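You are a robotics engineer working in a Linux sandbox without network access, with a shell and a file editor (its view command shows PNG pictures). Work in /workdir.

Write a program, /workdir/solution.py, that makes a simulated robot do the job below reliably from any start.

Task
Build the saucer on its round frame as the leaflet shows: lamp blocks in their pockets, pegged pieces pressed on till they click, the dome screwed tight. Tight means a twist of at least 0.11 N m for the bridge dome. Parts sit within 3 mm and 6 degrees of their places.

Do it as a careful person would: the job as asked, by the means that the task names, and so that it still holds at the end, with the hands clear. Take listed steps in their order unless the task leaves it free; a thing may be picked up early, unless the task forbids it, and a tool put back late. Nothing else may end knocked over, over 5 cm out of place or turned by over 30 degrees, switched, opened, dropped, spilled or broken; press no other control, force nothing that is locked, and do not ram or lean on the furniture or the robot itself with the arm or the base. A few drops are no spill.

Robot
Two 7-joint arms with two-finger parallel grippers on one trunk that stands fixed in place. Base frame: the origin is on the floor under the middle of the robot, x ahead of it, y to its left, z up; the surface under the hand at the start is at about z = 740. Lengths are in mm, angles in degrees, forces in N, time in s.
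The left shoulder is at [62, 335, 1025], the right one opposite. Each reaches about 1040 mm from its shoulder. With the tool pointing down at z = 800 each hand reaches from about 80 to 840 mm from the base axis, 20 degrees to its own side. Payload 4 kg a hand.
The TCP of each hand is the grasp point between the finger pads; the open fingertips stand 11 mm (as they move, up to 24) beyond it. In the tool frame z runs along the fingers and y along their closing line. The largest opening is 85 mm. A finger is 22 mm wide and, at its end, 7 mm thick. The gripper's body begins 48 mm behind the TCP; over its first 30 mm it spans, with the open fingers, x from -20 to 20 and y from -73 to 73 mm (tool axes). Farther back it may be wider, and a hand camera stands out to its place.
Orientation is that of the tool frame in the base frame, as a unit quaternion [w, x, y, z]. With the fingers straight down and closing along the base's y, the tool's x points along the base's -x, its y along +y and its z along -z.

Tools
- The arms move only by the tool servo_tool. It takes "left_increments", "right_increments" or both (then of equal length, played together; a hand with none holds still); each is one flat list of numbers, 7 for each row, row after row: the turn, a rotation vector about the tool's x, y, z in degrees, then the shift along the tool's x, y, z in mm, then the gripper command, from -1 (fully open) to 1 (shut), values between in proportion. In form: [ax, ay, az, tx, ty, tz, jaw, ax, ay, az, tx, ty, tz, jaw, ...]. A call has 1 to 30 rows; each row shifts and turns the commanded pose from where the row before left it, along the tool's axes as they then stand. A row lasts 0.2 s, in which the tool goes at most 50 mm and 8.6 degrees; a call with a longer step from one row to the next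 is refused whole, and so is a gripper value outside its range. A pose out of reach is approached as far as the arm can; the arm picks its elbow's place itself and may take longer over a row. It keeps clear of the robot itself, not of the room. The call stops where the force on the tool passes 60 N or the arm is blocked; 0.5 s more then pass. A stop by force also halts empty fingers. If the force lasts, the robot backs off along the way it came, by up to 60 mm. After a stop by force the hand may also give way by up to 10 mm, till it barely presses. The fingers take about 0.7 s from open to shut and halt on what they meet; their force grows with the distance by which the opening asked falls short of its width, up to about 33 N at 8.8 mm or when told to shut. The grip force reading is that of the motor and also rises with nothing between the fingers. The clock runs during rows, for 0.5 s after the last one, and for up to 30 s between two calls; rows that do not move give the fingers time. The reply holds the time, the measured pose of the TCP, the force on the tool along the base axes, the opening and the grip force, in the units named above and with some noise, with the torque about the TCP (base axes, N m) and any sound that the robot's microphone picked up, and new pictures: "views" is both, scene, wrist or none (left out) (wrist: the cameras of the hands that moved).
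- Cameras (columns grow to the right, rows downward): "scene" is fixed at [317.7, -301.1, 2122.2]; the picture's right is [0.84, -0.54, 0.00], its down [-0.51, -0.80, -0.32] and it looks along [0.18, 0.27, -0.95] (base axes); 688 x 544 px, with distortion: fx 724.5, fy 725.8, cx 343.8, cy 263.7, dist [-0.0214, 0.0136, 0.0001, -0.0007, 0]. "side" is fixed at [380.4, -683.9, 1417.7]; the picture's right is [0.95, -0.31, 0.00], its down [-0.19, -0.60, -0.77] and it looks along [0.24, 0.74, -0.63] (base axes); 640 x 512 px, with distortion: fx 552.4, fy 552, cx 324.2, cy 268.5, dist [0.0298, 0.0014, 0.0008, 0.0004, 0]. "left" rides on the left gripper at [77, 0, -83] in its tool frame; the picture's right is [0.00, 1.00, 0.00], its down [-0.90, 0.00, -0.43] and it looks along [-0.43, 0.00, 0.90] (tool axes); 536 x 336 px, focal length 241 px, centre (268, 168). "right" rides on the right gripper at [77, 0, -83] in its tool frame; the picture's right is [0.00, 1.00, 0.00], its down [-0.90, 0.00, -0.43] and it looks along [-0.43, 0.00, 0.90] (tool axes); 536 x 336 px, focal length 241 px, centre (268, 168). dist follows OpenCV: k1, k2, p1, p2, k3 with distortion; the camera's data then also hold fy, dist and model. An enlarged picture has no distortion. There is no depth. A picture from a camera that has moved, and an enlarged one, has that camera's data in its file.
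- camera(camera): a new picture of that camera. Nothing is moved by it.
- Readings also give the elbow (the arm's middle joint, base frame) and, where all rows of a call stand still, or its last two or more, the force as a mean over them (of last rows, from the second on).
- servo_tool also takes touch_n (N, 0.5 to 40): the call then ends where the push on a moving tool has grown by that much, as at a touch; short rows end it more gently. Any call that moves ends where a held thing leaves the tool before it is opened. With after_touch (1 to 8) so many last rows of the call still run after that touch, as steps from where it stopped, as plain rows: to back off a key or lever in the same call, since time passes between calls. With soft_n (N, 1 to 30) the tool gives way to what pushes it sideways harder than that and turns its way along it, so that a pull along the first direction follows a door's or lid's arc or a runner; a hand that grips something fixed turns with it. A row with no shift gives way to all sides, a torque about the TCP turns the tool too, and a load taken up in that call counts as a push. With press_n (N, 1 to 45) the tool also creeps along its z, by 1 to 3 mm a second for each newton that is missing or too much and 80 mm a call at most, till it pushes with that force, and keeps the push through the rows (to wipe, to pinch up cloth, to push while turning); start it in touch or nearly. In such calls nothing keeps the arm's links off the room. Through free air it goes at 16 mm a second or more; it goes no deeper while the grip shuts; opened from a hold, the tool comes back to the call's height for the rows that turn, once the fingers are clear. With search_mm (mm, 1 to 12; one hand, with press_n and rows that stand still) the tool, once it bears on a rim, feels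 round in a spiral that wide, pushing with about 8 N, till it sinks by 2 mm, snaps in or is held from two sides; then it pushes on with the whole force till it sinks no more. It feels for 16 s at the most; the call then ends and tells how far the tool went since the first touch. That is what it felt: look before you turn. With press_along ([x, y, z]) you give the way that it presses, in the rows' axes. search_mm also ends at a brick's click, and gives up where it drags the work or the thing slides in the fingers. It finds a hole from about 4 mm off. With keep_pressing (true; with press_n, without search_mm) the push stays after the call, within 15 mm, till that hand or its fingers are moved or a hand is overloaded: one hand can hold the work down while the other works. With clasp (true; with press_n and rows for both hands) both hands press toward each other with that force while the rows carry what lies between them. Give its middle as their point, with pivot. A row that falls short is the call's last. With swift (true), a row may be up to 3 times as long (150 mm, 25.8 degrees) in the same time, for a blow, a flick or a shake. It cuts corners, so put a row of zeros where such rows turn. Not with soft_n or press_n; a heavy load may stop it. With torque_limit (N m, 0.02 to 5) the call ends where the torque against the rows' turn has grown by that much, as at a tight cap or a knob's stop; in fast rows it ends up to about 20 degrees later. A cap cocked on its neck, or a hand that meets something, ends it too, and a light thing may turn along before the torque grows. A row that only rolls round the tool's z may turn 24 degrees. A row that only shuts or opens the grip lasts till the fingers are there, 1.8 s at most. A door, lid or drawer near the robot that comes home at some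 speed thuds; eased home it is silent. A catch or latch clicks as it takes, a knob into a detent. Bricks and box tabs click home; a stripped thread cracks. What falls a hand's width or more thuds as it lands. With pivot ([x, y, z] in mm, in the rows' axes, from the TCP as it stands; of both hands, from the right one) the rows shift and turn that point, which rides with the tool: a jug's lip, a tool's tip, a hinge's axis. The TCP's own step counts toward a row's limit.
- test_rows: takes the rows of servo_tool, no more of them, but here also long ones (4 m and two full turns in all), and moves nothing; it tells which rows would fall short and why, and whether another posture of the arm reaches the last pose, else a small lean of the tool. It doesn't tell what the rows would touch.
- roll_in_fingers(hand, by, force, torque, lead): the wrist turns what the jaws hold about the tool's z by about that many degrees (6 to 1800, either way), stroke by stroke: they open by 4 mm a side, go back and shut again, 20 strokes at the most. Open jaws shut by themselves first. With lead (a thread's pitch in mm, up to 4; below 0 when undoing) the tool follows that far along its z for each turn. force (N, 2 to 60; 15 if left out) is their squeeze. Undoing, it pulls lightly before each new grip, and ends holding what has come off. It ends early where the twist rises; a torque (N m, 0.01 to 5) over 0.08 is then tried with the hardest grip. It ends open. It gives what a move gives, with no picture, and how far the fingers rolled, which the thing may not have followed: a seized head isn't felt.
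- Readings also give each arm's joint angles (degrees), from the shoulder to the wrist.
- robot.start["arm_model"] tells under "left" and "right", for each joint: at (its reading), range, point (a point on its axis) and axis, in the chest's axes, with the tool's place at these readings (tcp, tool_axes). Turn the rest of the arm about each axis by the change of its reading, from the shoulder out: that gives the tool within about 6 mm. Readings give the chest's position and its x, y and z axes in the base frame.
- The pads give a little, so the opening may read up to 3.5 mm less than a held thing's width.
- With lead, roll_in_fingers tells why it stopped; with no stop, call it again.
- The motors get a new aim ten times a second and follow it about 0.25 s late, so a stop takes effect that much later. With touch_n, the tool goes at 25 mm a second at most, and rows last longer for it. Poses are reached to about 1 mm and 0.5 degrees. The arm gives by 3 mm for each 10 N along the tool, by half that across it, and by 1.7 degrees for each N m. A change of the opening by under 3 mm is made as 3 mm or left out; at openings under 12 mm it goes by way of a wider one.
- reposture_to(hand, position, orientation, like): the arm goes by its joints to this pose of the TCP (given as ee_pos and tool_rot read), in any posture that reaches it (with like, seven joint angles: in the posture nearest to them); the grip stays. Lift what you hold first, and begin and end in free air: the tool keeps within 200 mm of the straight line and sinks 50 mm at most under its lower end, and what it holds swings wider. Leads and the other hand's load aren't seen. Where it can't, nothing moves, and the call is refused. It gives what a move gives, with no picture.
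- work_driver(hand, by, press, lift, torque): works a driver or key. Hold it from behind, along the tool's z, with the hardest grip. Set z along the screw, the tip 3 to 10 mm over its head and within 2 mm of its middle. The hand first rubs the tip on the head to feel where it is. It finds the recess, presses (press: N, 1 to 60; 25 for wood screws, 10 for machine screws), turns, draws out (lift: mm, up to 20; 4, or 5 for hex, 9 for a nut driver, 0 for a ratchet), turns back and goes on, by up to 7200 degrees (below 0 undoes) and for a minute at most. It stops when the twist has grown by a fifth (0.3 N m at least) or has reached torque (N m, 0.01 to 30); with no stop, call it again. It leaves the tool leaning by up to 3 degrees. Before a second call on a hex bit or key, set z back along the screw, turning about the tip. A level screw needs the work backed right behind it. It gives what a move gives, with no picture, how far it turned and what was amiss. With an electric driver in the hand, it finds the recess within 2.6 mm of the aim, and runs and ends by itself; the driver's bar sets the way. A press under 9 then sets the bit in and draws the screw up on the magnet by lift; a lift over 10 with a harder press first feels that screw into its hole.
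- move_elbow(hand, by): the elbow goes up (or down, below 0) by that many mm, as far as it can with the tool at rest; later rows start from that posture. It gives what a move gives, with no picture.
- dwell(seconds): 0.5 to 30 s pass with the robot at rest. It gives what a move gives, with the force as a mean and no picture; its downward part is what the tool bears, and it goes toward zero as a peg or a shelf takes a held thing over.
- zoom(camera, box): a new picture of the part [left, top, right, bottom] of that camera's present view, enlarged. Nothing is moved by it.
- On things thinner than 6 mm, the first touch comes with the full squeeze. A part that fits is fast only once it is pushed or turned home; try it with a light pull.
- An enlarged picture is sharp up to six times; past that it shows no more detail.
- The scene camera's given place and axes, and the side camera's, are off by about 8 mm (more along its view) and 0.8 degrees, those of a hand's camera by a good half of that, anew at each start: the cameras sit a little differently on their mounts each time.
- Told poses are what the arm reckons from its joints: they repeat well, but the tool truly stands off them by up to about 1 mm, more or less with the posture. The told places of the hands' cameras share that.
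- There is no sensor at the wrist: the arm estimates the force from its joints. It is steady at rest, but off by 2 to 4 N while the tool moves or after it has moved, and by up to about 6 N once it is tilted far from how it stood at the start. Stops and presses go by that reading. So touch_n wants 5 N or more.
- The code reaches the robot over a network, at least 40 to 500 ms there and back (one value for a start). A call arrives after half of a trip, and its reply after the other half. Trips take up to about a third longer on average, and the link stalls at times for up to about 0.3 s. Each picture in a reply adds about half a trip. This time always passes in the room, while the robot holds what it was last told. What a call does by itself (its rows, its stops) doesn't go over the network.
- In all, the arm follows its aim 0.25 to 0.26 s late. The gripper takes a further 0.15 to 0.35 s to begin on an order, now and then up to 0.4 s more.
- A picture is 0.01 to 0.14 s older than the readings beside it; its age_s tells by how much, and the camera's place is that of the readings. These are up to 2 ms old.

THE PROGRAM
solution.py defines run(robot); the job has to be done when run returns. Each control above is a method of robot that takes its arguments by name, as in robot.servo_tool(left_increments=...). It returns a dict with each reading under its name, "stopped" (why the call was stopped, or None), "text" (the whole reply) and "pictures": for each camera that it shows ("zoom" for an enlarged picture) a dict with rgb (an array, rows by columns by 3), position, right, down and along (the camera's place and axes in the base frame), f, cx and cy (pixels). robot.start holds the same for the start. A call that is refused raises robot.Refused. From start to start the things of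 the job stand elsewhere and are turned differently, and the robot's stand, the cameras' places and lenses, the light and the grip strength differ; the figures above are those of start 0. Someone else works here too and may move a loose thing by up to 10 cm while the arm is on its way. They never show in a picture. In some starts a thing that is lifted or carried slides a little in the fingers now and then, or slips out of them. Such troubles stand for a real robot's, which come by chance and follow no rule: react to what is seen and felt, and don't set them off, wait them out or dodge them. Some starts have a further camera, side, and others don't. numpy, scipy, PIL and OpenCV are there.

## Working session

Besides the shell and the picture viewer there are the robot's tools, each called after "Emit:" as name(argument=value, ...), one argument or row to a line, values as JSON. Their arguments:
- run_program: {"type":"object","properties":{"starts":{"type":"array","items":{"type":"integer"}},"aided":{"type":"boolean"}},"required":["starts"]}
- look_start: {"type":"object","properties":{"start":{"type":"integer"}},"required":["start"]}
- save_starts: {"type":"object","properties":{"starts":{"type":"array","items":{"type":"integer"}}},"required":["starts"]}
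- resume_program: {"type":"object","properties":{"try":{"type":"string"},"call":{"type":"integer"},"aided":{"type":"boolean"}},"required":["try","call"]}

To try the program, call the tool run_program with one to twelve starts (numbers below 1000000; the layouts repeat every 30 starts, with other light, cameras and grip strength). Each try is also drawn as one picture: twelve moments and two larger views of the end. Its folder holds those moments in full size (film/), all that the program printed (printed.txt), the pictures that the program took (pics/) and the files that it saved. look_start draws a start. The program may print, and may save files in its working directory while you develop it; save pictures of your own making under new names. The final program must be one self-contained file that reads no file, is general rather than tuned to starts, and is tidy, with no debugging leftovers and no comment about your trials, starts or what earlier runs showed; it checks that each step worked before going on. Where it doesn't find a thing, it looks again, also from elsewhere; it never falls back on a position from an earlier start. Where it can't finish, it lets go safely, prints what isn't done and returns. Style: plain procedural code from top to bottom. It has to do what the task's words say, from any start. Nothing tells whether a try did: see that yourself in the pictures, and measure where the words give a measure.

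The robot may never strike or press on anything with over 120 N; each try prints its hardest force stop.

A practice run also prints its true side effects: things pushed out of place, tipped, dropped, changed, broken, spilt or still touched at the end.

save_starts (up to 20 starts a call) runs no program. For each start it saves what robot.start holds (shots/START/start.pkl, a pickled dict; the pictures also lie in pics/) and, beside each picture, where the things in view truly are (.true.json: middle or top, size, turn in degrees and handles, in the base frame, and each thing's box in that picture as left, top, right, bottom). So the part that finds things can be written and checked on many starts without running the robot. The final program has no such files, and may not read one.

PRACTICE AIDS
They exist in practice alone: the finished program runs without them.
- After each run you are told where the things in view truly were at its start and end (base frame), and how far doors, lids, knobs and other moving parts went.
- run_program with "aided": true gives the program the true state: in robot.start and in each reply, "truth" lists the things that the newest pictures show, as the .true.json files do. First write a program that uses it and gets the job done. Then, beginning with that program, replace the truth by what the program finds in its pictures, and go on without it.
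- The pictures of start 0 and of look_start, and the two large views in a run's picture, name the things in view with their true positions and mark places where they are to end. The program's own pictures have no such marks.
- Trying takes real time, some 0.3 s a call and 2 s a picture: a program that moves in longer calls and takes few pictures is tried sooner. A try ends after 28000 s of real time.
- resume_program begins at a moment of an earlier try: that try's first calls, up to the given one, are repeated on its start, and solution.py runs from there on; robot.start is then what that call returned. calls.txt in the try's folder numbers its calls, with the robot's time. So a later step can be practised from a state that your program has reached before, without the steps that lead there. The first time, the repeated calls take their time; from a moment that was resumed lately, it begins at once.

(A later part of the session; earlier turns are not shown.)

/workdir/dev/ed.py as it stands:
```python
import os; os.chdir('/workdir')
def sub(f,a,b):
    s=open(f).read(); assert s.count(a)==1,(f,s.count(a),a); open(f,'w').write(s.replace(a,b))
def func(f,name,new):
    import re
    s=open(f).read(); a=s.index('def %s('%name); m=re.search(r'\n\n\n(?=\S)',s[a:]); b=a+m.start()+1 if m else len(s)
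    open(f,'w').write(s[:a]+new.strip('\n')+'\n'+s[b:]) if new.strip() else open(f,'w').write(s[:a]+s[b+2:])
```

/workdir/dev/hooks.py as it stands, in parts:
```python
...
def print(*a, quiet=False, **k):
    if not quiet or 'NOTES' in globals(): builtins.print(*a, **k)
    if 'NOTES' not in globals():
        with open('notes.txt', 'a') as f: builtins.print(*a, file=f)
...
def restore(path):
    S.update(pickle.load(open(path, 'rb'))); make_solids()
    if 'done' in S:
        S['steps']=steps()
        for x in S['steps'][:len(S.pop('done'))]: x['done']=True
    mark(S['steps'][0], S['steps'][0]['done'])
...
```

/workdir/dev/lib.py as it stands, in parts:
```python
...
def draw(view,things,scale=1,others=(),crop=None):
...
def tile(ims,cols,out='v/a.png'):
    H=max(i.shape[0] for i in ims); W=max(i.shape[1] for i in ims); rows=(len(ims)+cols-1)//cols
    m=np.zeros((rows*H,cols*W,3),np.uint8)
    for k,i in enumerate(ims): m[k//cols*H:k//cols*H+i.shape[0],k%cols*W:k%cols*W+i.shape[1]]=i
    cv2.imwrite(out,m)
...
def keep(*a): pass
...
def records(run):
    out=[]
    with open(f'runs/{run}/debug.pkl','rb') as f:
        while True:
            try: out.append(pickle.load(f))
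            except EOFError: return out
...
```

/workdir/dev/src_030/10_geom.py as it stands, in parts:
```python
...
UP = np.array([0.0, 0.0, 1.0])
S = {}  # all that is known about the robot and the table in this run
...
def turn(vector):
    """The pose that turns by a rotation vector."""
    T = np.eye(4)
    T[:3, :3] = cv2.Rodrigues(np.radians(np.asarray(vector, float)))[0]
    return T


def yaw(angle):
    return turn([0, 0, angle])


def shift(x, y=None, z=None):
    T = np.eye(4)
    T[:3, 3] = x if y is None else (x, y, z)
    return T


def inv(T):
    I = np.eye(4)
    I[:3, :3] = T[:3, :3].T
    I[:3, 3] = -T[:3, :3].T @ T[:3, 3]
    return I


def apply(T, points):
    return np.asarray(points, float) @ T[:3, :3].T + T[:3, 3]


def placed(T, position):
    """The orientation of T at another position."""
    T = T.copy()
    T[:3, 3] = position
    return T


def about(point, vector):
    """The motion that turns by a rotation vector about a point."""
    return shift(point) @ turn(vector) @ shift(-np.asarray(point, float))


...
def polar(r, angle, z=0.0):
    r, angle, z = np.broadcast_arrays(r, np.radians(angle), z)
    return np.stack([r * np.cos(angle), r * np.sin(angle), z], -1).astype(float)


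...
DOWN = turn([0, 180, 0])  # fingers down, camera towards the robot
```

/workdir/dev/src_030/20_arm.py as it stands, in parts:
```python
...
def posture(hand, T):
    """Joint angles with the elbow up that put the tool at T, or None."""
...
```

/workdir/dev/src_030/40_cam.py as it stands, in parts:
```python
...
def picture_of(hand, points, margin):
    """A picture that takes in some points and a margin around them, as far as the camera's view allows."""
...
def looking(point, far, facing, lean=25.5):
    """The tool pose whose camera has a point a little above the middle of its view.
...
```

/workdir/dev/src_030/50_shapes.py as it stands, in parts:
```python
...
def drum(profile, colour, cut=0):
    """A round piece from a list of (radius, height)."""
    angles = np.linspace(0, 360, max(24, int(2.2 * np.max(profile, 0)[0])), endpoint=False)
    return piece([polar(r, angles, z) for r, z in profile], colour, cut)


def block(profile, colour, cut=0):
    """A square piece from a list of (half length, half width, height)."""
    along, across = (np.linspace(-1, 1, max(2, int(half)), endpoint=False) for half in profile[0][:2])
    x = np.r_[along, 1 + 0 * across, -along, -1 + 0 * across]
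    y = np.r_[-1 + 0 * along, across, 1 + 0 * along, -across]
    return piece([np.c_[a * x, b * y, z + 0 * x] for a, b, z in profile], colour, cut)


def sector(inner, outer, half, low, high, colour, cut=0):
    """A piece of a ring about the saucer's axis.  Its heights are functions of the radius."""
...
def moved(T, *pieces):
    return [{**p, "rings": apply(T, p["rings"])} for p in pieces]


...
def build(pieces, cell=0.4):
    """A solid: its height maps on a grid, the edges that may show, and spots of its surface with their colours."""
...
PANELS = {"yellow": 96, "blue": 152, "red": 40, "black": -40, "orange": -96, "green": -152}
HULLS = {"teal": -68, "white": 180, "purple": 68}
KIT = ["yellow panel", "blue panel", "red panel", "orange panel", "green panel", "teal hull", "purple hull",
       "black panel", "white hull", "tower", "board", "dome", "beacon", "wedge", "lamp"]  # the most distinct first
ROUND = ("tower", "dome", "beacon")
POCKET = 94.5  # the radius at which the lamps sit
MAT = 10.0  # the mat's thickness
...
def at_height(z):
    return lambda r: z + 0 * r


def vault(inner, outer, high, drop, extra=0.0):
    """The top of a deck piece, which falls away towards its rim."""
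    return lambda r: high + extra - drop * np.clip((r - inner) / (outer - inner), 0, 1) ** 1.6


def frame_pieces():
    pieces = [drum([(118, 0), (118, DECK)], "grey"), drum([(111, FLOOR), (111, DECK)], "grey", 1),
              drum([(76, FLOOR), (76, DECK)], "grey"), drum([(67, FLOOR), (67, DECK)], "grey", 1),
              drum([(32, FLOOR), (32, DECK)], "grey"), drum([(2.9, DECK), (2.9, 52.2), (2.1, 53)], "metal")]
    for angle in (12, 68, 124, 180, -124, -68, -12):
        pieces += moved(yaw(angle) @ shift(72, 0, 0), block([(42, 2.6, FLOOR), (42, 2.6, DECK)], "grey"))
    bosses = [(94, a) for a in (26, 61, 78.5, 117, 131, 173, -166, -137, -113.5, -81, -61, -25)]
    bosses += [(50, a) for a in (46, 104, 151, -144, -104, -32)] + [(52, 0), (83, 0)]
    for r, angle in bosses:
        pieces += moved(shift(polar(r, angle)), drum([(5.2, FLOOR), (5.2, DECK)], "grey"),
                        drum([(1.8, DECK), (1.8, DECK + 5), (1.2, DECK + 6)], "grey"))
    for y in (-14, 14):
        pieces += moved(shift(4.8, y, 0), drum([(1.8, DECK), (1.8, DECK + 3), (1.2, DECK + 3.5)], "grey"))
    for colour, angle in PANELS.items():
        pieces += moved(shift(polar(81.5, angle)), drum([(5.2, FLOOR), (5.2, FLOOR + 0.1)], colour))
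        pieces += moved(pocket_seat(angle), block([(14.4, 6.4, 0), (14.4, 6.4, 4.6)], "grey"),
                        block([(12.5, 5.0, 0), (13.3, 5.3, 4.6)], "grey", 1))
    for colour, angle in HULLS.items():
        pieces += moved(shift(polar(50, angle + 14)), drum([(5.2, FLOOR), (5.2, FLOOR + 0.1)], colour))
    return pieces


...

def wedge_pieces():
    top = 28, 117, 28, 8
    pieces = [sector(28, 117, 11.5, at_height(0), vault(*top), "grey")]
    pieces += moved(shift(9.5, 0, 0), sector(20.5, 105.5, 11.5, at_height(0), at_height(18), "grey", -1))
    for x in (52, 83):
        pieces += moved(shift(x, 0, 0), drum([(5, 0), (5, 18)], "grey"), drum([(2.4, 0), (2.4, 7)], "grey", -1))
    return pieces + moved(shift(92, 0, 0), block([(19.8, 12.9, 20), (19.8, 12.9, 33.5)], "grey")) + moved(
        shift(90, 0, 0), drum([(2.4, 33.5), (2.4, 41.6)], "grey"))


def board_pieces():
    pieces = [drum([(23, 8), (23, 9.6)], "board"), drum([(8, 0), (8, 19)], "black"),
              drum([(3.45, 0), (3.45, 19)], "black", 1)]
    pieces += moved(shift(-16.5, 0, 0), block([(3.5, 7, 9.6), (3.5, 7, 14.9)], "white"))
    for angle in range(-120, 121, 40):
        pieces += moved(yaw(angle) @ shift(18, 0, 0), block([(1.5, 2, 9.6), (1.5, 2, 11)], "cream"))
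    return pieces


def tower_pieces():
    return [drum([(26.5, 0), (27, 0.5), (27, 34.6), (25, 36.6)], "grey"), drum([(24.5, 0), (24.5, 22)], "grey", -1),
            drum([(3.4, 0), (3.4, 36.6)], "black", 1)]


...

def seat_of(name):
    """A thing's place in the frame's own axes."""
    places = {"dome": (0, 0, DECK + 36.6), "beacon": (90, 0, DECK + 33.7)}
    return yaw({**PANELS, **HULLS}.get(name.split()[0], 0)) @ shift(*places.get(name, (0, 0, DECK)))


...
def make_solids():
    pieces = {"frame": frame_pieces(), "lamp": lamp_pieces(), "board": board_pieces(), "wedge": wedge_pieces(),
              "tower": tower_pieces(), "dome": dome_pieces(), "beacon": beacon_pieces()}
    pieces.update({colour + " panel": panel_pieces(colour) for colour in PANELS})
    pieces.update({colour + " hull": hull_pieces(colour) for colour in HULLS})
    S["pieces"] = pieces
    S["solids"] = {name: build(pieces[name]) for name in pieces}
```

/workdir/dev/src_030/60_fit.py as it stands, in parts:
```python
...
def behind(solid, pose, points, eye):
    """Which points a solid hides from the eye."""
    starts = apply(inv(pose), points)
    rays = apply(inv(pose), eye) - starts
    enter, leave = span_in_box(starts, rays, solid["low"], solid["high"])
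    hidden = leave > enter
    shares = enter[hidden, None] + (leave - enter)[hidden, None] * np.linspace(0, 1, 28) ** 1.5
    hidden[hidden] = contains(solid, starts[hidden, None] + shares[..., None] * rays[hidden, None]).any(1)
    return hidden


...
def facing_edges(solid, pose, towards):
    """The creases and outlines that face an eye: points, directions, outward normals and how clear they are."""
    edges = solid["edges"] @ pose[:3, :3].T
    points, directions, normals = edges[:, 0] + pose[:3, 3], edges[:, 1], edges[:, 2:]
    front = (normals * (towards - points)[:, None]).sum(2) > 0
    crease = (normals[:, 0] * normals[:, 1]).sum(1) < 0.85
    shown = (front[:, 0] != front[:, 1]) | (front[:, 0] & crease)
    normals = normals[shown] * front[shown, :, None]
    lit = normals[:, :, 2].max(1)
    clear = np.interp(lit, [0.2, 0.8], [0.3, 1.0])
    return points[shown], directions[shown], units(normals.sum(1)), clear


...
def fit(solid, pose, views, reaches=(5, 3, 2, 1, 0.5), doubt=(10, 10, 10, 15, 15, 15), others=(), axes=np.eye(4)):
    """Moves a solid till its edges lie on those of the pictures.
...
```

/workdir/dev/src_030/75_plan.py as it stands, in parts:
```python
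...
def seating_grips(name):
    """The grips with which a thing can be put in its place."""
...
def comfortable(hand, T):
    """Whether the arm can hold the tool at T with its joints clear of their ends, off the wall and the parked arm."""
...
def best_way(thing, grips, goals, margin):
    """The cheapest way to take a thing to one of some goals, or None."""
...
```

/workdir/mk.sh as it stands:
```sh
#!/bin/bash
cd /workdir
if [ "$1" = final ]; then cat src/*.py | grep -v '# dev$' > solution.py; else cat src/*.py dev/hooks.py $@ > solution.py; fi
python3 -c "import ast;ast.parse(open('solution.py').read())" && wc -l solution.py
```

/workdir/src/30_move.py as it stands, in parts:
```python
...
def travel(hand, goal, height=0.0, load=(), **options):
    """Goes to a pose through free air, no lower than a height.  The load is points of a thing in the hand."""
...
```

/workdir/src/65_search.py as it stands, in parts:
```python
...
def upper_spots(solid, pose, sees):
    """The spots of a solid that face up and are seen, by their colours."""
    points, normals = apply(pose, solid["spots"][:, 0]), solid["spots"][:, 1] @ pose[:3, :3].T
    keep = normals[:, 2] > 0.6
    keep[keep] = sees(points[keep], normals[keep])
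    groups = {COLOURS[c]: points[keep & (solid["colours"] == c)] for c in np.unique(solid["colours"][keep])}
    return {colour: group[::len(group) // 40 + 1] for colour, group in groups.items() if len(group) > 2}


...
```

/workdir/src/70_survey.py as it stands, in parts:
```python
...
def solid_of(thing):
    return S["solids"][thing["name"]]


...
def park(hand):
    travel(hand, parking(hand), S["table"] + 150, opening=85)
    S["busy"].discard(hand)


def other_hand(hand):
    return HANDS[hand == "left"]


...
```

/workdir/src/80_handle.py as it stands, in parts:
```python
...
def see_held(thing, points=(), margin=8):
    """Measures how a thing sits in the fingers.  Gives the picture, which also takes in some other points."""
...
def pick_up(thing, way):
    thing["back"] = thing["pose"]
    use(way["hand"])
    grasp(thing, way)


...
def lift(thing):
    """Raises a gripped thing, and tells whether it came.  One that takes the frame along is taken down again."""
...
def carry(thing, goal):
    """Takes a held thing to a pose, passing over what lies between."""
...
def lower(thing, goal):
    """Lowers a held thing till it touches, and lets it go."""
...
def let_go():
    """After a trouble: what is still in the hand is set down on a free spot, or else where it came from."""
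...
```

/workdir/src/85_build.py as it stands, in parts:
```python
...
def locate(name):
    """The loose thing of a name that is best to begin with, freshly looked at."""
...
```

View /workdir/v/a.png

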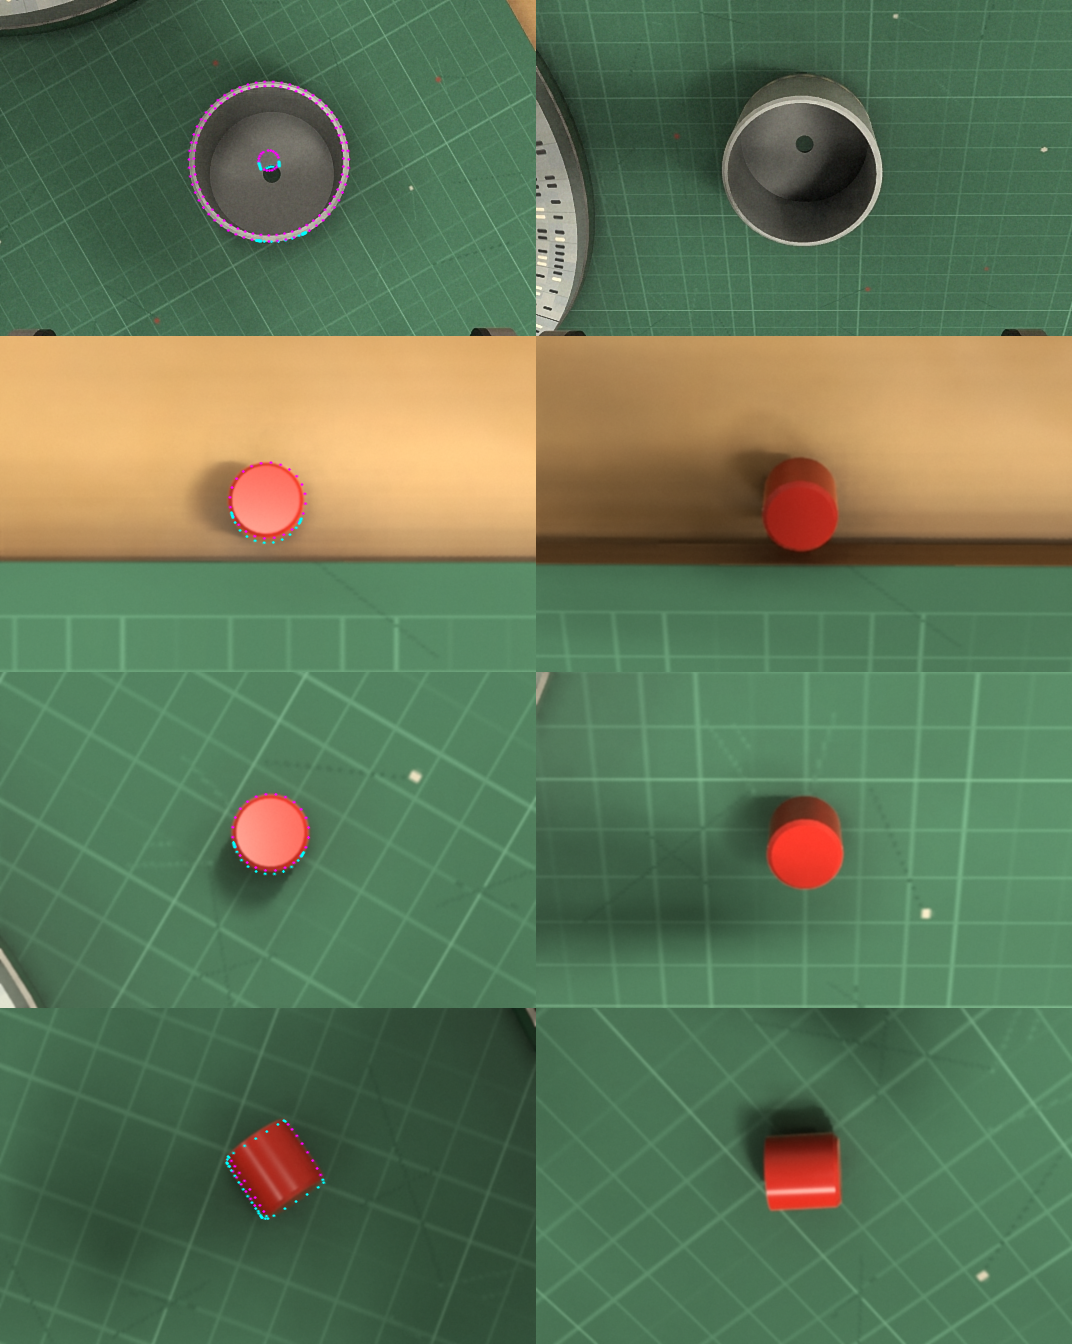

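```bash
cd /workdir && cat > dev/under.py <<'E'

import glob
NOTES = 1
def run(robot):
    S.clear(); restore('/workdir/runs/030_start887/cp00.pkl'); S.update(robot=robot, reply=dict(robot.start))
    for name in ("beacon", "dome", "board", "tower", "wedge", "teal hull", "red panel"):
        thing = locate(name); solid = solid_of(thing)
        goals = (np.array([thing["pose"]]), np.zeros(1))
        way = best_way(thing, seating_grips(name), goals, 0.5)
        if not way: print(name, "no way"); continue
        pick_up(thing, way); lift(thing); hand = way["hand"]; other = other_hand(hand)
        side = 1 if hand == "left" else -1
        place = np.array([450, 60 * side, S["table"] + 230])
        T = placed(turn([-side * 80, 0, 0]) @ yaw(180) @ DOWN, place)
        print(name, hand, comfortable(hand, T), T[:3, 2])
        carry(thing, T @ thing["held"])
        own = see_held(thing)
        pose = own["tool"] @ thing["held"]; c = apply(pose, solid["centre"]); views = [own]
        S["busy"].add(other)
        for roll, pitch in ((80, 0), (60, 20), (60, -20), (30, 0)):
            L = about(c, [side * roll, 0, 0]) @ about(c, [0, pitch, 0]) @ looking(c, 170, 180, 25.5)
            if posture(other, L) is None: print("no", roll, pitch); continue
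            travel(other, L, 0, rest=3, opening=85)
            views.append(picture_of(other, [c], solid["size"] + 6))
        keep("under", name, views, pose)
        park(other)
        carry(thing, shift(0, 0, 15) @ thing["back"]); lower(thing, thing["back"])
E
./mk.sh dev/under.py
```

```text
2486 solution.py
```

Emit:
resume_program(
  try="030_start887",
  call=103,
)

```text
start 887: the program crashed; ended at 398 s after 86 calls; force stops 0; side effects: none; picture: runs/032_start887/film.png
truly, at the start (base frame, mm): window lamp block middle [279.0, 82.0, 756.0], turned 90.0 degrees; window lamp block middle [314.0, -102.0, 756.0], turned 89.0 degrees; window lamp block middle [330.0, -147.0, 756.0], turned -88.0 degrees; window lamp block middle [294.0, 45.0, 756.0], turned -55.0 degrees; window lamp block middle [285.0, -209.0, 756.0], turned 45.0 degrees; window lamp block middle [271.0, -271.0, 752.0], turned -158.0 degrees; bridge tower middle [495.0, -390.0, 768.0], turned -90.0 degrees; red hatch deck panel middle [438.0, 174.0, 757.0], turned -126.0 degrees; yellow hatch deck panel middle [328.0, 320.0, 757.0], turned -8.0 degrees; blue hatch deck panel middle [626.0, 301.0, 754.0], turned 0.0 degrees; green hatch deck panel middle [436.0, 318.0, 757.0], turned 64.0 degrees; orange hatch deck panel middle [571.0, 158.0, 757.0], turned 157.0 degrees; black hatch deck panel middle [340.0, 170.0, 757.0], turned -53.0 degrees; purple band hull piece middle [591.0, -282.0, 764.0], turned 156.0 degrees; white band hull piece middle [340.0, -255.0, 764.0], turned 87.0 degrees; teal band hull piece middle [471.0, -270.0, 764.0], turned -32.0 degrees
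truly, at the end (base frame, mm): window lamp block middle [279.0, 82.0, 756.0], turned 90.0 degrees; window lamp block middle [314.0, -102.0, 756.0], turned 89.0 degrees; window lamp block middle [330.0, -147.0, 756.0], turned -88.0 degrees; window lamp block middle [294.0, 45.0, 756.0], turned -55.0 degrees; window lamp block middle [285.0, -209.0, 756.0], turned 45.0 degrees; window lamp block middle [271.0, -271.0, 752.0], turned -158.0 degrees; bridge tower middle [412.0, -389.0, 768.0], turned -90.0 degrees; red hatch deck panel middle [438.0, 174.0, 757.0], turned -126.0 degrees; yellow hatch deck panel middle [328.0, 320.0, 757.0], turned -8.0 degrees; blue hatch deck panel middle [626.0, 301.0, 754.0], turned 0.0 degrees; green hatch deck panel middle [436.0, 318.0, 757.0], turned 64.0 degrees; orange hatch deck panel middle [571.0, 158.0, 757.0], turned 157.0 degrees; black hatch deck panel middle [340.0, 170.0, 757.0], turned -53.0 degrees; purple band hull piece middle [591.0, -282.0, 764.0], turned 156.0 degrees; white band hull piece middle [340.0, -255.0, 764.0], turned 87.0 degrees; teal band hull piece middle [471.0, -270.0, 764.0], turned -32.0 degrees
[1.48, 0.0]
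    pregrasp right 10 19.6 10.1 0.86 [0.0, -0.27, -0.07]
    down None [-0.03, 3.63, 0.82] [0.2, -0.3, 0.3]
    gap 13.6 13.6 [-0.3, 0.0, 0.6]
    held 13.6 0.79 [0.18, -0.03, 0.46] [-0.03, 0.5, 0.01]
beacon right True [-1.22464680e-16  9.84807753e-01 -1.73648178e-01]
    held 13.6 0.77 [-0.18, -0.0, 0.13] [-0.01, 0.02, 0.01]
no 80 0
no 60 -20
    lowered stopped in row 7 (right hand): the force on the tool changed by as much as was asked; the commanded pose now lies on the row's line, as far along as the tool got [0.23, 0.89, 4.59] [1.0, 0.5, 1.2] 10.52 0.0
    inspect dome right 0.79 [640.87, -433.65, 745.26] 3.03  [0.64, -0.33, 0.38]
    pregrasp right 0 48 0.11 0.91 [-0.13, -0.01, 0.49]
    down None [0.39, 0.05, -0.85] [-1.2, 1.1, 1.2]
    gap 32.0 32 [-1.3, 1.0, 1.4]
    held 32.0 0.83 [0.24, -0.0, 0.21] [-0.07, -0.23, -0.0]
dome right True [-1.22464680e-16  9.84807753e-01 -1.73648178e-01]
    held 32.0 0.72 [-0.04, -0.03, -0.07] [0.05, -0.12, 0.0]
no 80 0
no 60 -20
    lowered stopped in row 8 (right hand): the force on the tool changed by as much as was asked; the commanded pose now lies on the row's line, as far along as the tool got [-0.38, -0.24, 1.61] [-0.6, -0.4, 1.3] 0.35 0.0
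    inspect board right 0.9 [356.53, -446.6, 758.41] 0.06  [-0.06, 0.06, -0.19]
    mat 0.93 [0.0, 0.0]
    pregrasp right 0 32 0.32 0.95 [0.15, 0.06, -0.14]
    down None [-0.06, 0.49, -0.57] [-1.7, -1.0, -1.2]
    gap 16.0 16 [-1.2, -1.1, -1.0]
    held 16.0 0.82 [-0.33, 0.02, -0.37] [-0.25, -0.15, -0.12]
board right True [-1.22464680e-16  9.84807753e-01 -1.73648178e-01]
    held 16.0 0.77 [-0.08, -0.0, 0.17] [-0.15, 0.33, -0.09]
no 80 0
no 60 -20
    lowered None [0.85, -0.45, 0.63] [-0.3, 1.5, 3.4] 0.44 0.0
    inspect tower right 0.94 [494.53, -390.67, 776.97] 0.24  [0.31, -0.16, -0.12]
    pregrasp right 0 70 0.34 0.26 [0.12, 0.31, -0.02]
Traceback (most recent call last):
  File "solution.py", line 2470, in run
    pick_up(thing, way); lift(thing); hand = way["hand"]; other = other_hand(hand)
    ~~~~~~~^^^^^^^^^^^^
  File "solution.py", line 2005, in pick_up
    grasp(thing, way)
    ~~~~~^^^^^^^^^^^^
  File "solution.py", line 1937, in grasp
    raise Failed("it is no longer where it was")
<run_path>.Failed: it is no longer where it was
```

```bash
cd /workdir && cat > dev/t55.py <<'E'
exec(open('dev/lib.py').read())
ims=[]; make_solids()
for run in sys.argv[1:]:
  for r in records(run):
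    if r[0]=='under':
        S['mount']=r[-1]['mount']; name=r[1]; solid=S['solids'][name]
        for v in r[2][1:3]: ims.append(draw(v,[]))
tile(ims,2)
E
OMP_NUM_THREADS=1 python3 dev/t55.py 032_start887
python3 - <<'E'
exec(open('/workdir/dev/ed.py').read())
sub('dev/under.py','''("beacon", "dome", "board", "tower", "wedge", "teal hull", "red panel"):
''','''("wedge", "teal hull", "red panel", "tower", "beacon", "dome"):
      for _ in range(2):
       try:
''')
s=open('dev/under.py').read()+'''        break
       except Failed as e: print(e); let_go()
'''
s=s.replace("((80, 0), (60, 20), (60, -20), (30, 0))","((70, 20), (70, 0), (60, 35), (45, 0), (0, 0))").replace("side * 80","side * 88").replace("450, 60 * side, S[\"table\"] + 230","480, 110 * side, S[\"table\"] + 230")
open('dev/under.py','w').write(s)
E
./mk.sh dev/under.py
```

```text
2490 solution.py
```

View /workdir/v/a.png

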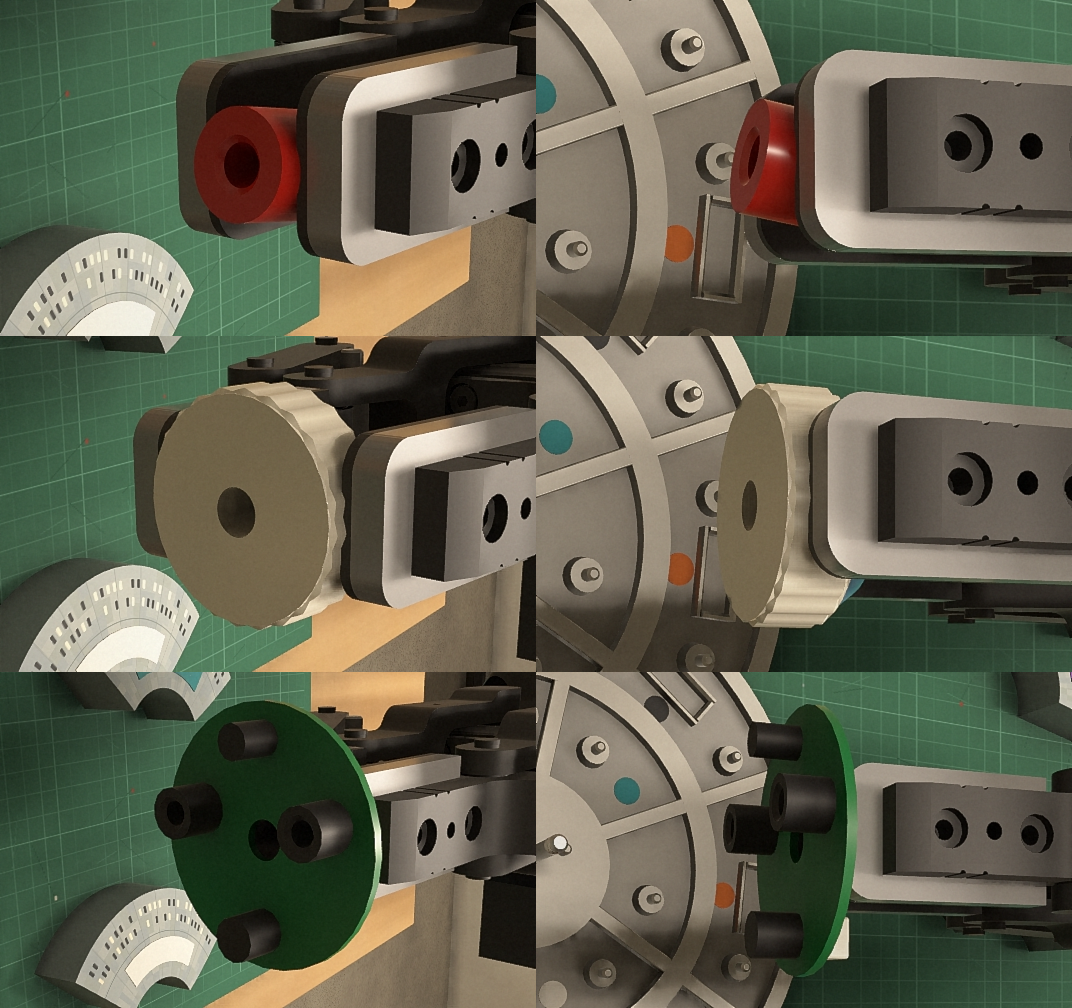

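Emit:
resume_program(
  try="030_start887",
  call=103,
)

```text
start 887: the program ran to its end; ended at 565 s after 173 calls; force stops 0; side effects: none; picture: runs/033_start887/film.png
truly, at the start (base frame, mm): window lamp block middle [279.0, 82.0, 756.0], turned 90.0 degrees; window lamp block middle [314.0, -102.0, 756.0], turned 89.0 degrees; window lamp block middle [330.0, -147.0, 756.0], turned -88.0 degrees; window lamp block middle [294.0, 45.0, 756.0], turned -55.0 degrees; window lamp block middle [285.0, -209.0, 756.0], turned 45.0 degrees; window lamp block middle [271.0, -271.0, 752.0], turned -158.0 degrees; bridge tower middle [495.0, -390.0, 768.0], turned -90.0 degrees; red hatch deck panel middle [438.0, 174.0, 757.0], turned -126.0 degrees; yellow hatch deck panel middle [328.0, 320.0, 757.0], turned -8.0 degrees; blue hatch deck panel middle [626.0, 301.0, 754.0], turned 0.0 degrees; green hatch deck panel middle [436.0, 318.0, 757.0], turned 64.0 degrees; orange hatch deck panel middle [571.0, 158.0, 757.0], turned 157.0 degrees; black hatch deck panel middle [340.0, 170.0, 757.0], turned -53.0 degrees; purple band hull piece middle [591.0, -282.0, 764.0], turned 156.0 degrees; white band hull piece middle [340.0, -255.0, 764.0], turned 87.0 degrees; teal band hull piece middle [471.0, -270.0, 764.0], turned -32.0 degrees
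truly, at the end (base frame, mm): window lamp block middle [279.0, 82.0, 756.0], turned 90.0 degrees; window lamp block middle [314.0, -102.0, 756.0], turned 89.0 degrees; window lamp block middle [330.0, -147.0, 756.0], turned -88.0 degrees; window lamp block middle [294.0, 45.0, 756.0], turned -55.0 degrees; window lamp block middle [285.0, -209.0, 756.0], turned 45.0 degrees; window lamp block middle [271.0, -271.0, 752.0], turned -158.0 degrees; bridge tower middle [495.0, -390.0, 768.0], turned -90.0 degrees; red hatch deck panel middle [437.0, 174.0, 757.0], turned -126.0 degrees; yellow hatch deck panel middle [328.0, 320.0, 757.0], turned -8.0 degrees; blue hatch deck panel middle [626.0, 301.0, 754.0], turned 0.0 degrees; green hatch deck panel middle [436.0, 318.0, 757.0], turned 64.0 degrees; orange hatch deck panel middle [571.0, 158.0, 757.0], turned 157.0 degrees; black hatch deck panel middle [339.0, 141.0, 757.0], turned -51.0 degrees; purple band hull piece middle [591.0, -282.0, 764.0], turned 156.0 degrees; white band hull piece middle [340.0, -255.0, 764.0], turned 87.0 degrees; teal band hull piece middle [470.0, -270.0, 764.0], turned -32.0 degrees
0 26 [-0.1, -0.2, 1.9]
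    held 26.0 0.81 [0.25, 0.03, 0.69] [-0.1, 0.33, 0.27]
wedge right True [-1.22464680e-16  9.99390827e-01 -3.48994967e-02]
    held 26.0 0.74 [-0.05, -0.01, -0.06] [-0.32, -0.28, -0.08]
no 70 0
    reposture_to left
    lowered None [0.42, -0.55, 1.15] [1.5, 0.5, 3.8] 8.59 8.4
    inspect teal hull right 0.92 [474.23, -270.69, 762.83] 0.63  [0.15, 0.14, -0.01]
    pregrasp right 0.0 61.2 0.11 0.95 [0.31, 0.26, -0.32]
    down None [0.94, -0.32, -0.42] [0.6, 1.5, 0.3]
    gap 45.2 45.2 [-2.0, 1.9, 0.7]
    held 45.2 0.88 [0.4, 0.1, 0.64] [0.29, 0.04, -0.31]
teal hull right True [-1.22464680e-16  9.99390827e-01 -3.48994967e-02]
    held 45.2 0.88 [-0.15, -0.0, 0.16] [-0.02, 0.38, -0.12]
no 70 0
    reposture_to left
    lowered None [-0.15, 0.58, 0.31] [-0.3, 2.0, 1.8] 0.49 0.0
    inspect red panel left 0.9 [434.27, 171.53, 757.0] 0.87  [0.29, 0.52, 1.73]
    pregrasp left 0.0 61.8 0.26 0.96 [0.35, -0.36, 0.29]
    down None [-0.66, 0.56, -0.14] [-0.8, -0.2, 2.2]
    gap 46.0 45.8 [-0.9, 0.1, 1.9]
    held 46.0 0.91 [-0.36, -0.13, 0.66] [-0.36, -0.34, -0.1]
red panel left True [-1.22464680e-16 -9.99390827e-01 -3.48994967e-02]
    held 46.0 0.88 [-0.01, 0.01, 0.06] [-0.02, 0.18, 0.01]
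no 70 0
    lowered None [0.41, 0.13, 0.29] [-1.5, 0.9, 1.1] 0.41 0.0
    inspect tower right 0.93 [494.28, -390.66, 776.55] 0.38  [0.06, -0.15, -0.54]
    pregrasp right 0 70 0.11 0.85 [0.27, 0.04, 0.14]
    down None [0.07, -0.55, -1.65] [-0.4, 0.3, 2.1]
    gap 54.0 54 [-0.3, 0.6, 2.5]
    held 54.0 0.84 [-0.16, -0.02, 0.01] [-0.21, -0.24, 0.01]
tower right True [-1.22464680e-16  9.99390827e-01 -3.48994967e-02]
    held 54.0 0.9 [-0.13, 0.01, 0.1] [0.1, 0.06, 0.03]
no 70 0
    lowered None [0.51, 0.51, 0.95] [-2.8, 0.2, 3.0] 0.21 0.0
    tumbled 0.73 4 0.8
    inspect beacon right 0.8 [608.31, -196.32, 744.91] 179.14  [1.13, 0.3, -1.63]
    mat 0.68 [1.6, 0.0]
beacon no way
    inspect beacon right 0.77 [608.24, -196.26, 745.29] 178.76  [-0.06, 0.1, 0.38]
    mat 0.6 [0.23, 0.0]
beacon no way
    inspect dome right 0.8 [640.72, -433.59, 745.61] 4.3  [0.49, -0.27, 0.73]
    pregrasp right 0 48 0.32 0.9 [0.18, 0.49, 0.4]
    down None [-0.0, -0.42, -2.51] [-1.3, 1.4, 1.0]
    gap 31.2 32 [-1.4, 1.4, 1.1]
    held 31.2 0.8 [0.02, 0.01, 0.52] [0.16, -0.37, 0.0]
dome right True [-1.22464680e-16  9.99390827e-01 -3.48994967e-02]
    held 31.2 0.68 [-0.11, 0.01, 0.14] [-0.07, -0.16, -0.0]
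no 70 0
    lowered None [0.53, -0.17, 1.28] [-1.2, 0.8, 2.3] 0.53 0.0
```

```bash
cd /workdir && cat > dev/t55.py <<'E'
exec(open('dev/lib.py').read())
ims=[]; make_solids()
for run in sys.argv[1:]:
  for r in records(run):
    if r[0]=='under' and r[1]!='dome':
        S['mount']=r[-1]['mount']; name=r[1]; solid=S['solids'][name]
        for k in (1,3,4): ims.append(draw(r[2][k],[(solid,r[3])] if k>1 else []))
tile(ims,3)
E
OMP_NUM_THREADS=1 python3 dev/t55.py 033_start887
```

```text
(no output)
```

View /workdir/v/a.png

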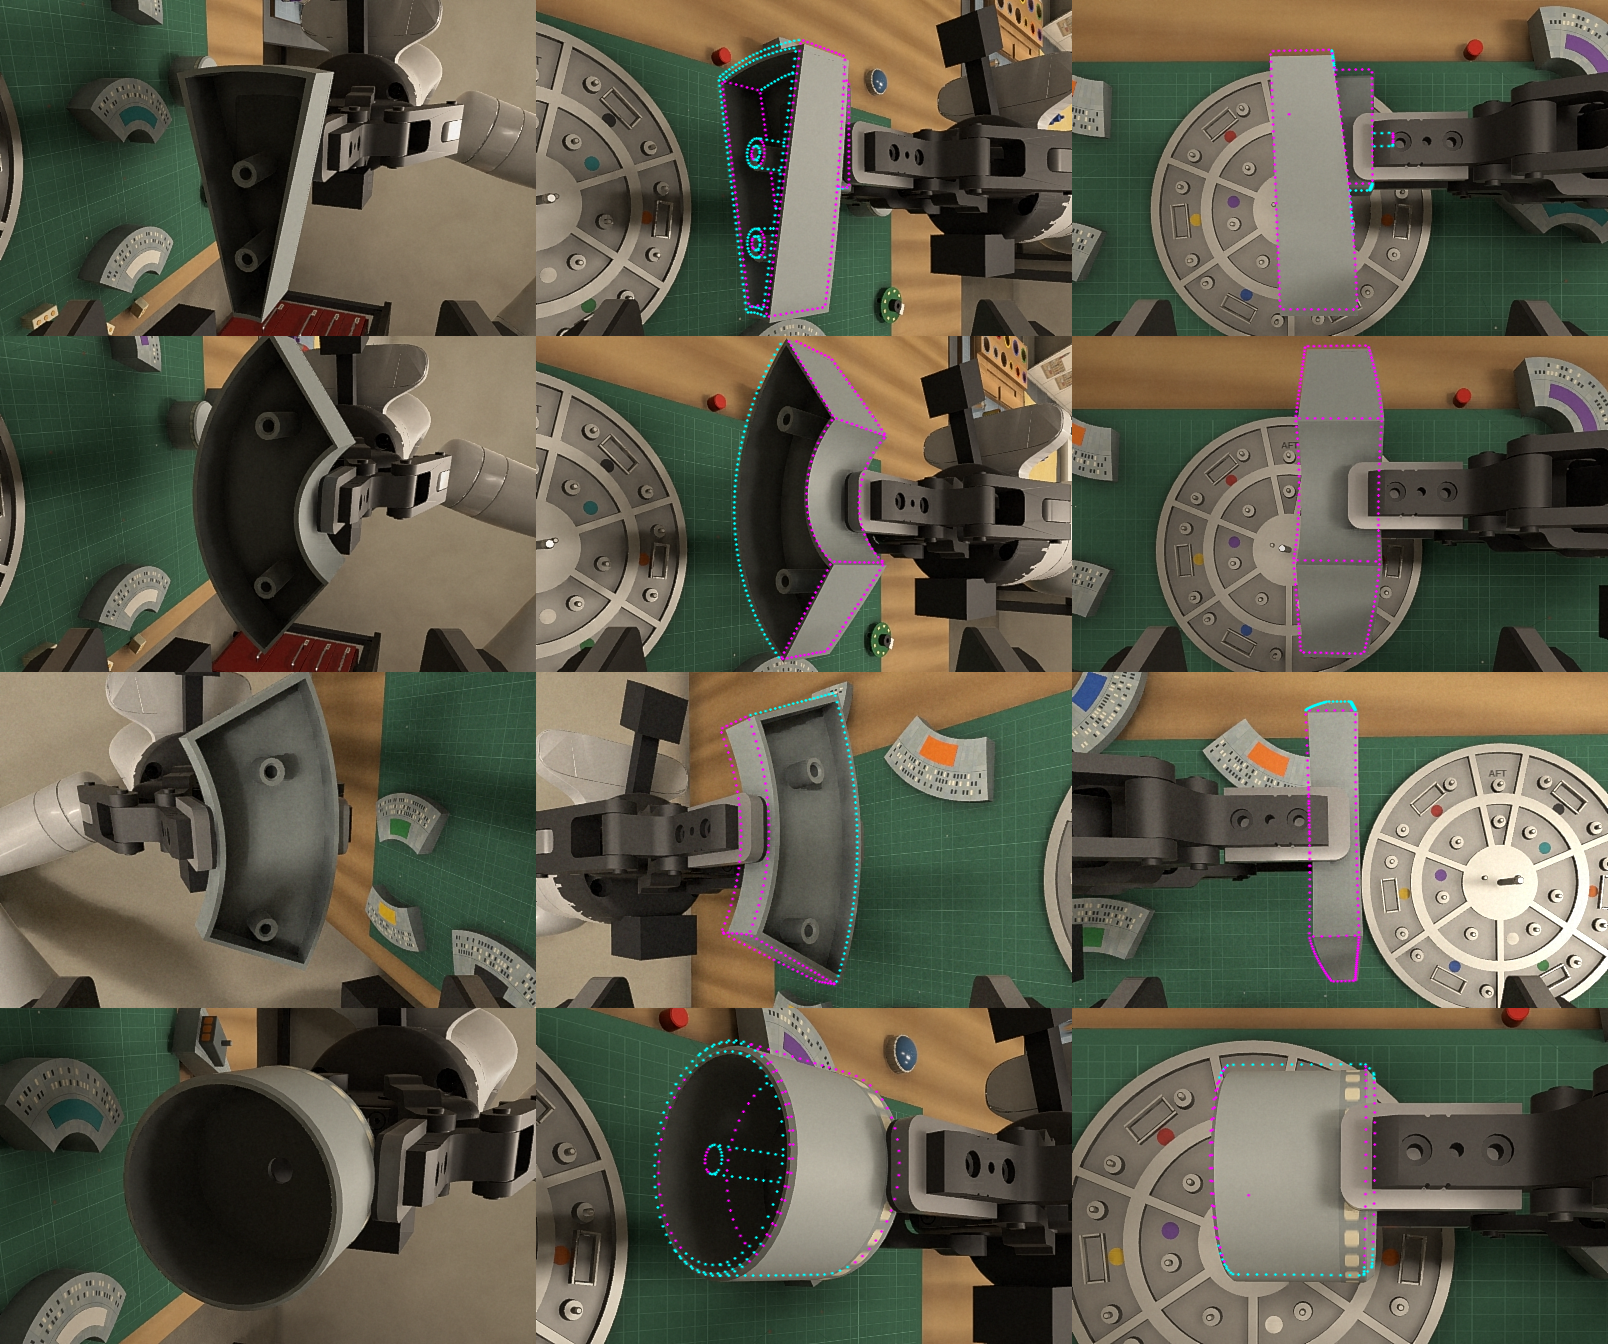

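```bash
cd /workdir && cat > /tmp/e.py <<'E'
exec(open('dev/ed.py').read())
f='src/50_shapes.py'
sub(f,'''HULLS = {"teal": -68, "white": 180, "purple": 68}
''','''HULLS = {"teal": -68, "white": 180, "purple": 68}
PEGS = {"yellow": (94, -17.5, 21), "blue": (94, -21, 21), "red": (94, -14, 21), "black": (94, -21, 15),  # radius, angles
        "orange": (94, -17.5, 15), "green": (94, -14, 15),
        "teal": (50, -36, 36), "white": (50, -29, 36), "purple": (50, -22, 36)}
''')
sub(f,'''    bosses = [(94, a) for a in (26, 61, 78.5, 117, 131, 173, -166, -137, -113.5, -81, -61, -25)]
    bosses += [(50, a) for a in (46, 104, 151, -144, -104, -32)] + [(52, 0), (83, 0)]
    for r, angle in bosses:
''','''    bosses = [(PEGS[colour][0], angle + a) for colour, angle in {**PANELS, **HULLS}.items() for a in PEGS[colour][1:]]
    for r, angle in bosses + [(52, 0), (83, 0)]:
''')
func(f,'wedge_pieces','''def wedge_pieces():
    return [sector(28, 117, 11.5, at_height(0), vault(28, 117, 28, 8), "grey"),
            *moved(shift(92, 0, 0), block([(19.8, 12.9, 20), (19.8, 12.9, 33.5)], "grey")),
            *moved(shift(90, 0, 0), drum([(2.4, 33.5), (2.4, 41.6)], "grey"))]
''')
sub(f,'''    pieces = [drum([(23, 8), (23, 9.6)], "board"), drum([(8, 0), (8, 19)], "black"),
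              drum([(3.45, 0), (3.45, 19)], "black", 1)]
''','''    pieces = [drum([(23, 8), (23, 9.6)], "board"), drum([(8, 9.6), (8, 19)], "black"),
              drum([(3.45, 8), (3.45, 19)], "black", 1)]
    for x, y, r in ((4.8, -14, 4), (4.8, 14, 4), (17, 0, 3), (-17, 0, 3)):
        pieces += moved(shift(x, y, 0), drum([(r, 0), (r, 8)], "black"))
''')
func(f,'tower_pieces','''def tower_pieces():
    return [drum([(26.5, 0), (27, 0.5), (27, 34.6), (25, 36.6)], "grey"), drum([(3.4, 34), (3.4, 36.6)], "black", 1)]
''')
sub(f,'''def seat_of(name):''','''def sockets(places, height):
    return [part for place in places for part in moved(
        shift(place), drum([(4.2, 0), (4.2, height)], "grey"), drum([(2.2, 0), (2.2, 6)], "grey", -1))]


def underside(name):
    """The hollows and sockets that show only from below."""
    colour, _, shape = name.rpartition(" ")
    if colour:
        inner, outer, half, height = (72, 117, 27.5, 7.5) if shape == "panel" else (28, 71, 55.5, 22)
        back = 2 / np.sin(np.radians(half))
        hollow = sector(inner + 2 - back, outer - 2 - back, half, at_height(0), at_height(height), "grey", -1)
        return moved(shift(back, 0, 0), hollow) + sockets(polar(PEGS[colour][0], PEGS[colour][1:]), height)
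    if name == "wedge":
        hollow = sector(20.5, 105.5, 11.5, at_height(0), at_height(18), "grey", -1)
        return moved(shift(9.5, 0, 0), hollow) + sockets(polar([52, 83], 0), 18)
    radius, height = {"tower": (24.7, 34), "dome": (3, 8), "beacon": (2.6, 8)}.get(name, (0, 0))
    return [drum([(radius, 0), (radius, height)], "grey", -1)] if radius else []


def seat_of(name):''')
sub(f,'''    S["solids"] = {name: build(pieces[name]) for name in pieces}
''','''    S["solids"] = {name: build(pieces[name] + underside(name)) for name in pieces}
    for name in filter(underside, pieces):
        S["solids"][name]["closed"] = build(pieces[name])


def as_seen(solid, pose, eye):
    """A solid without its hollows, unless the eye is under its base."""
    return solid.get("closed", solid) if (eye - pose[:3, 3]) @ pose[:3, 2] > 0 else solid
''')
sub('src/60_fit.py','''    starts = apply(inv(pose), points)
    rays = apply(inv(pose), eye) - starts
''','''    solid, starts = as_seen(solid, pose, eye), apply(inv(pose), points)
    rays = apply(inv(pose), eye) - starts
''')
sub('src/60_fit.py','''edges = solid["edges"] @ pose[:3, :3].T''','''edges = as_seen(solid, pose, towards)["edges"] @ pose[:3, :3].T''')
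sub('src/65_search.py','''    points, normals = apply(pose, solid["spots"][:, 0]), solid''','''    solid = as_seen(solid, pose, 1e6 * UP)
    points, normals = apply(pose, solid["spots"][:, 0]), solid''')
E
python3 /tmp/e.py; cat > dev/t55.py <<'E'
exec(open('dev/lib.py').read())
ims=[]; make_solids()
for n,s in S['solids'].items(): print(n,len(s['points']),s['centre'],round(s['size'],1))
for run in sys.argv[1:]:
  for r in records(run):
    if r[0]=='under' and not (r[1]=='dome' and '032' in run):
        S['mount']=r[-1]['mount']; name=r[1]; solid=S['solids'][name]
        vs=r[2][1:3] if '032' in run else [r[2][1],r[2][3]]
        for v in vs[:1 if name in('wedge','beacon','dome') else 2]:
            p,m,_=fit(solid,r[3],[v],(3,2,1,.5),(2,2,2,2,2,2)); print(name,m)
            ims.append(draw(v,[(solid,p)]))
tile(ims,3)
E
OMP_NUM_THREADS=1 python3 dev/t55.py 032_start887 033_start887
```

```text
frame 23594 [0.01 0.01 2.53] 118.4
lamp 496 [0.2  0.1  6.06] 14.1
board 2650 [ 0.04 -0.01  9.06] 23.0
wedge 5224 [81.02  0.01 21.22] 57.7
tower 4492 [ 0.01  0.03 32.41] 42.0
dome 1974 [ 0.07 -0.01  6.5 ] 17.3
beacon 706 [0.02 0.   7.01] 9.8
yellow panel 3778 [92.65  0.01  9.36] 55.8
blue panel 3778 [92.65  0.01  9.36] 55.8
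red panel 3778 [92.65  0.01  9.36] 55.8
black panel 3778 [92.65  0.01  9.36] 55.8
orange panel 3778 [92.65  0.01  9.36] 55.8
green panel 3778 [92.65  0.01  9.36] 55.8
teal hull 6713 [44.77  0.03 22.34] 62.5
white hull 6713 [44.77  0.03 22.34] 62.5
purple hull 6713 [44.77  0.03 22.34] 62.5
beacon 0.26417639779265806
board 0.6360209311690588
board 0.6854640369004027
wedge 0.6945228969137102
teal hull 0.6140347582629714
teal hull 0.7100341094742322
red panel 0.6837785313339949
red panel 0.6920426834268215
tower 0.6426350483836023
tower 0.595765473422755
dome 0.6617819179249493
```

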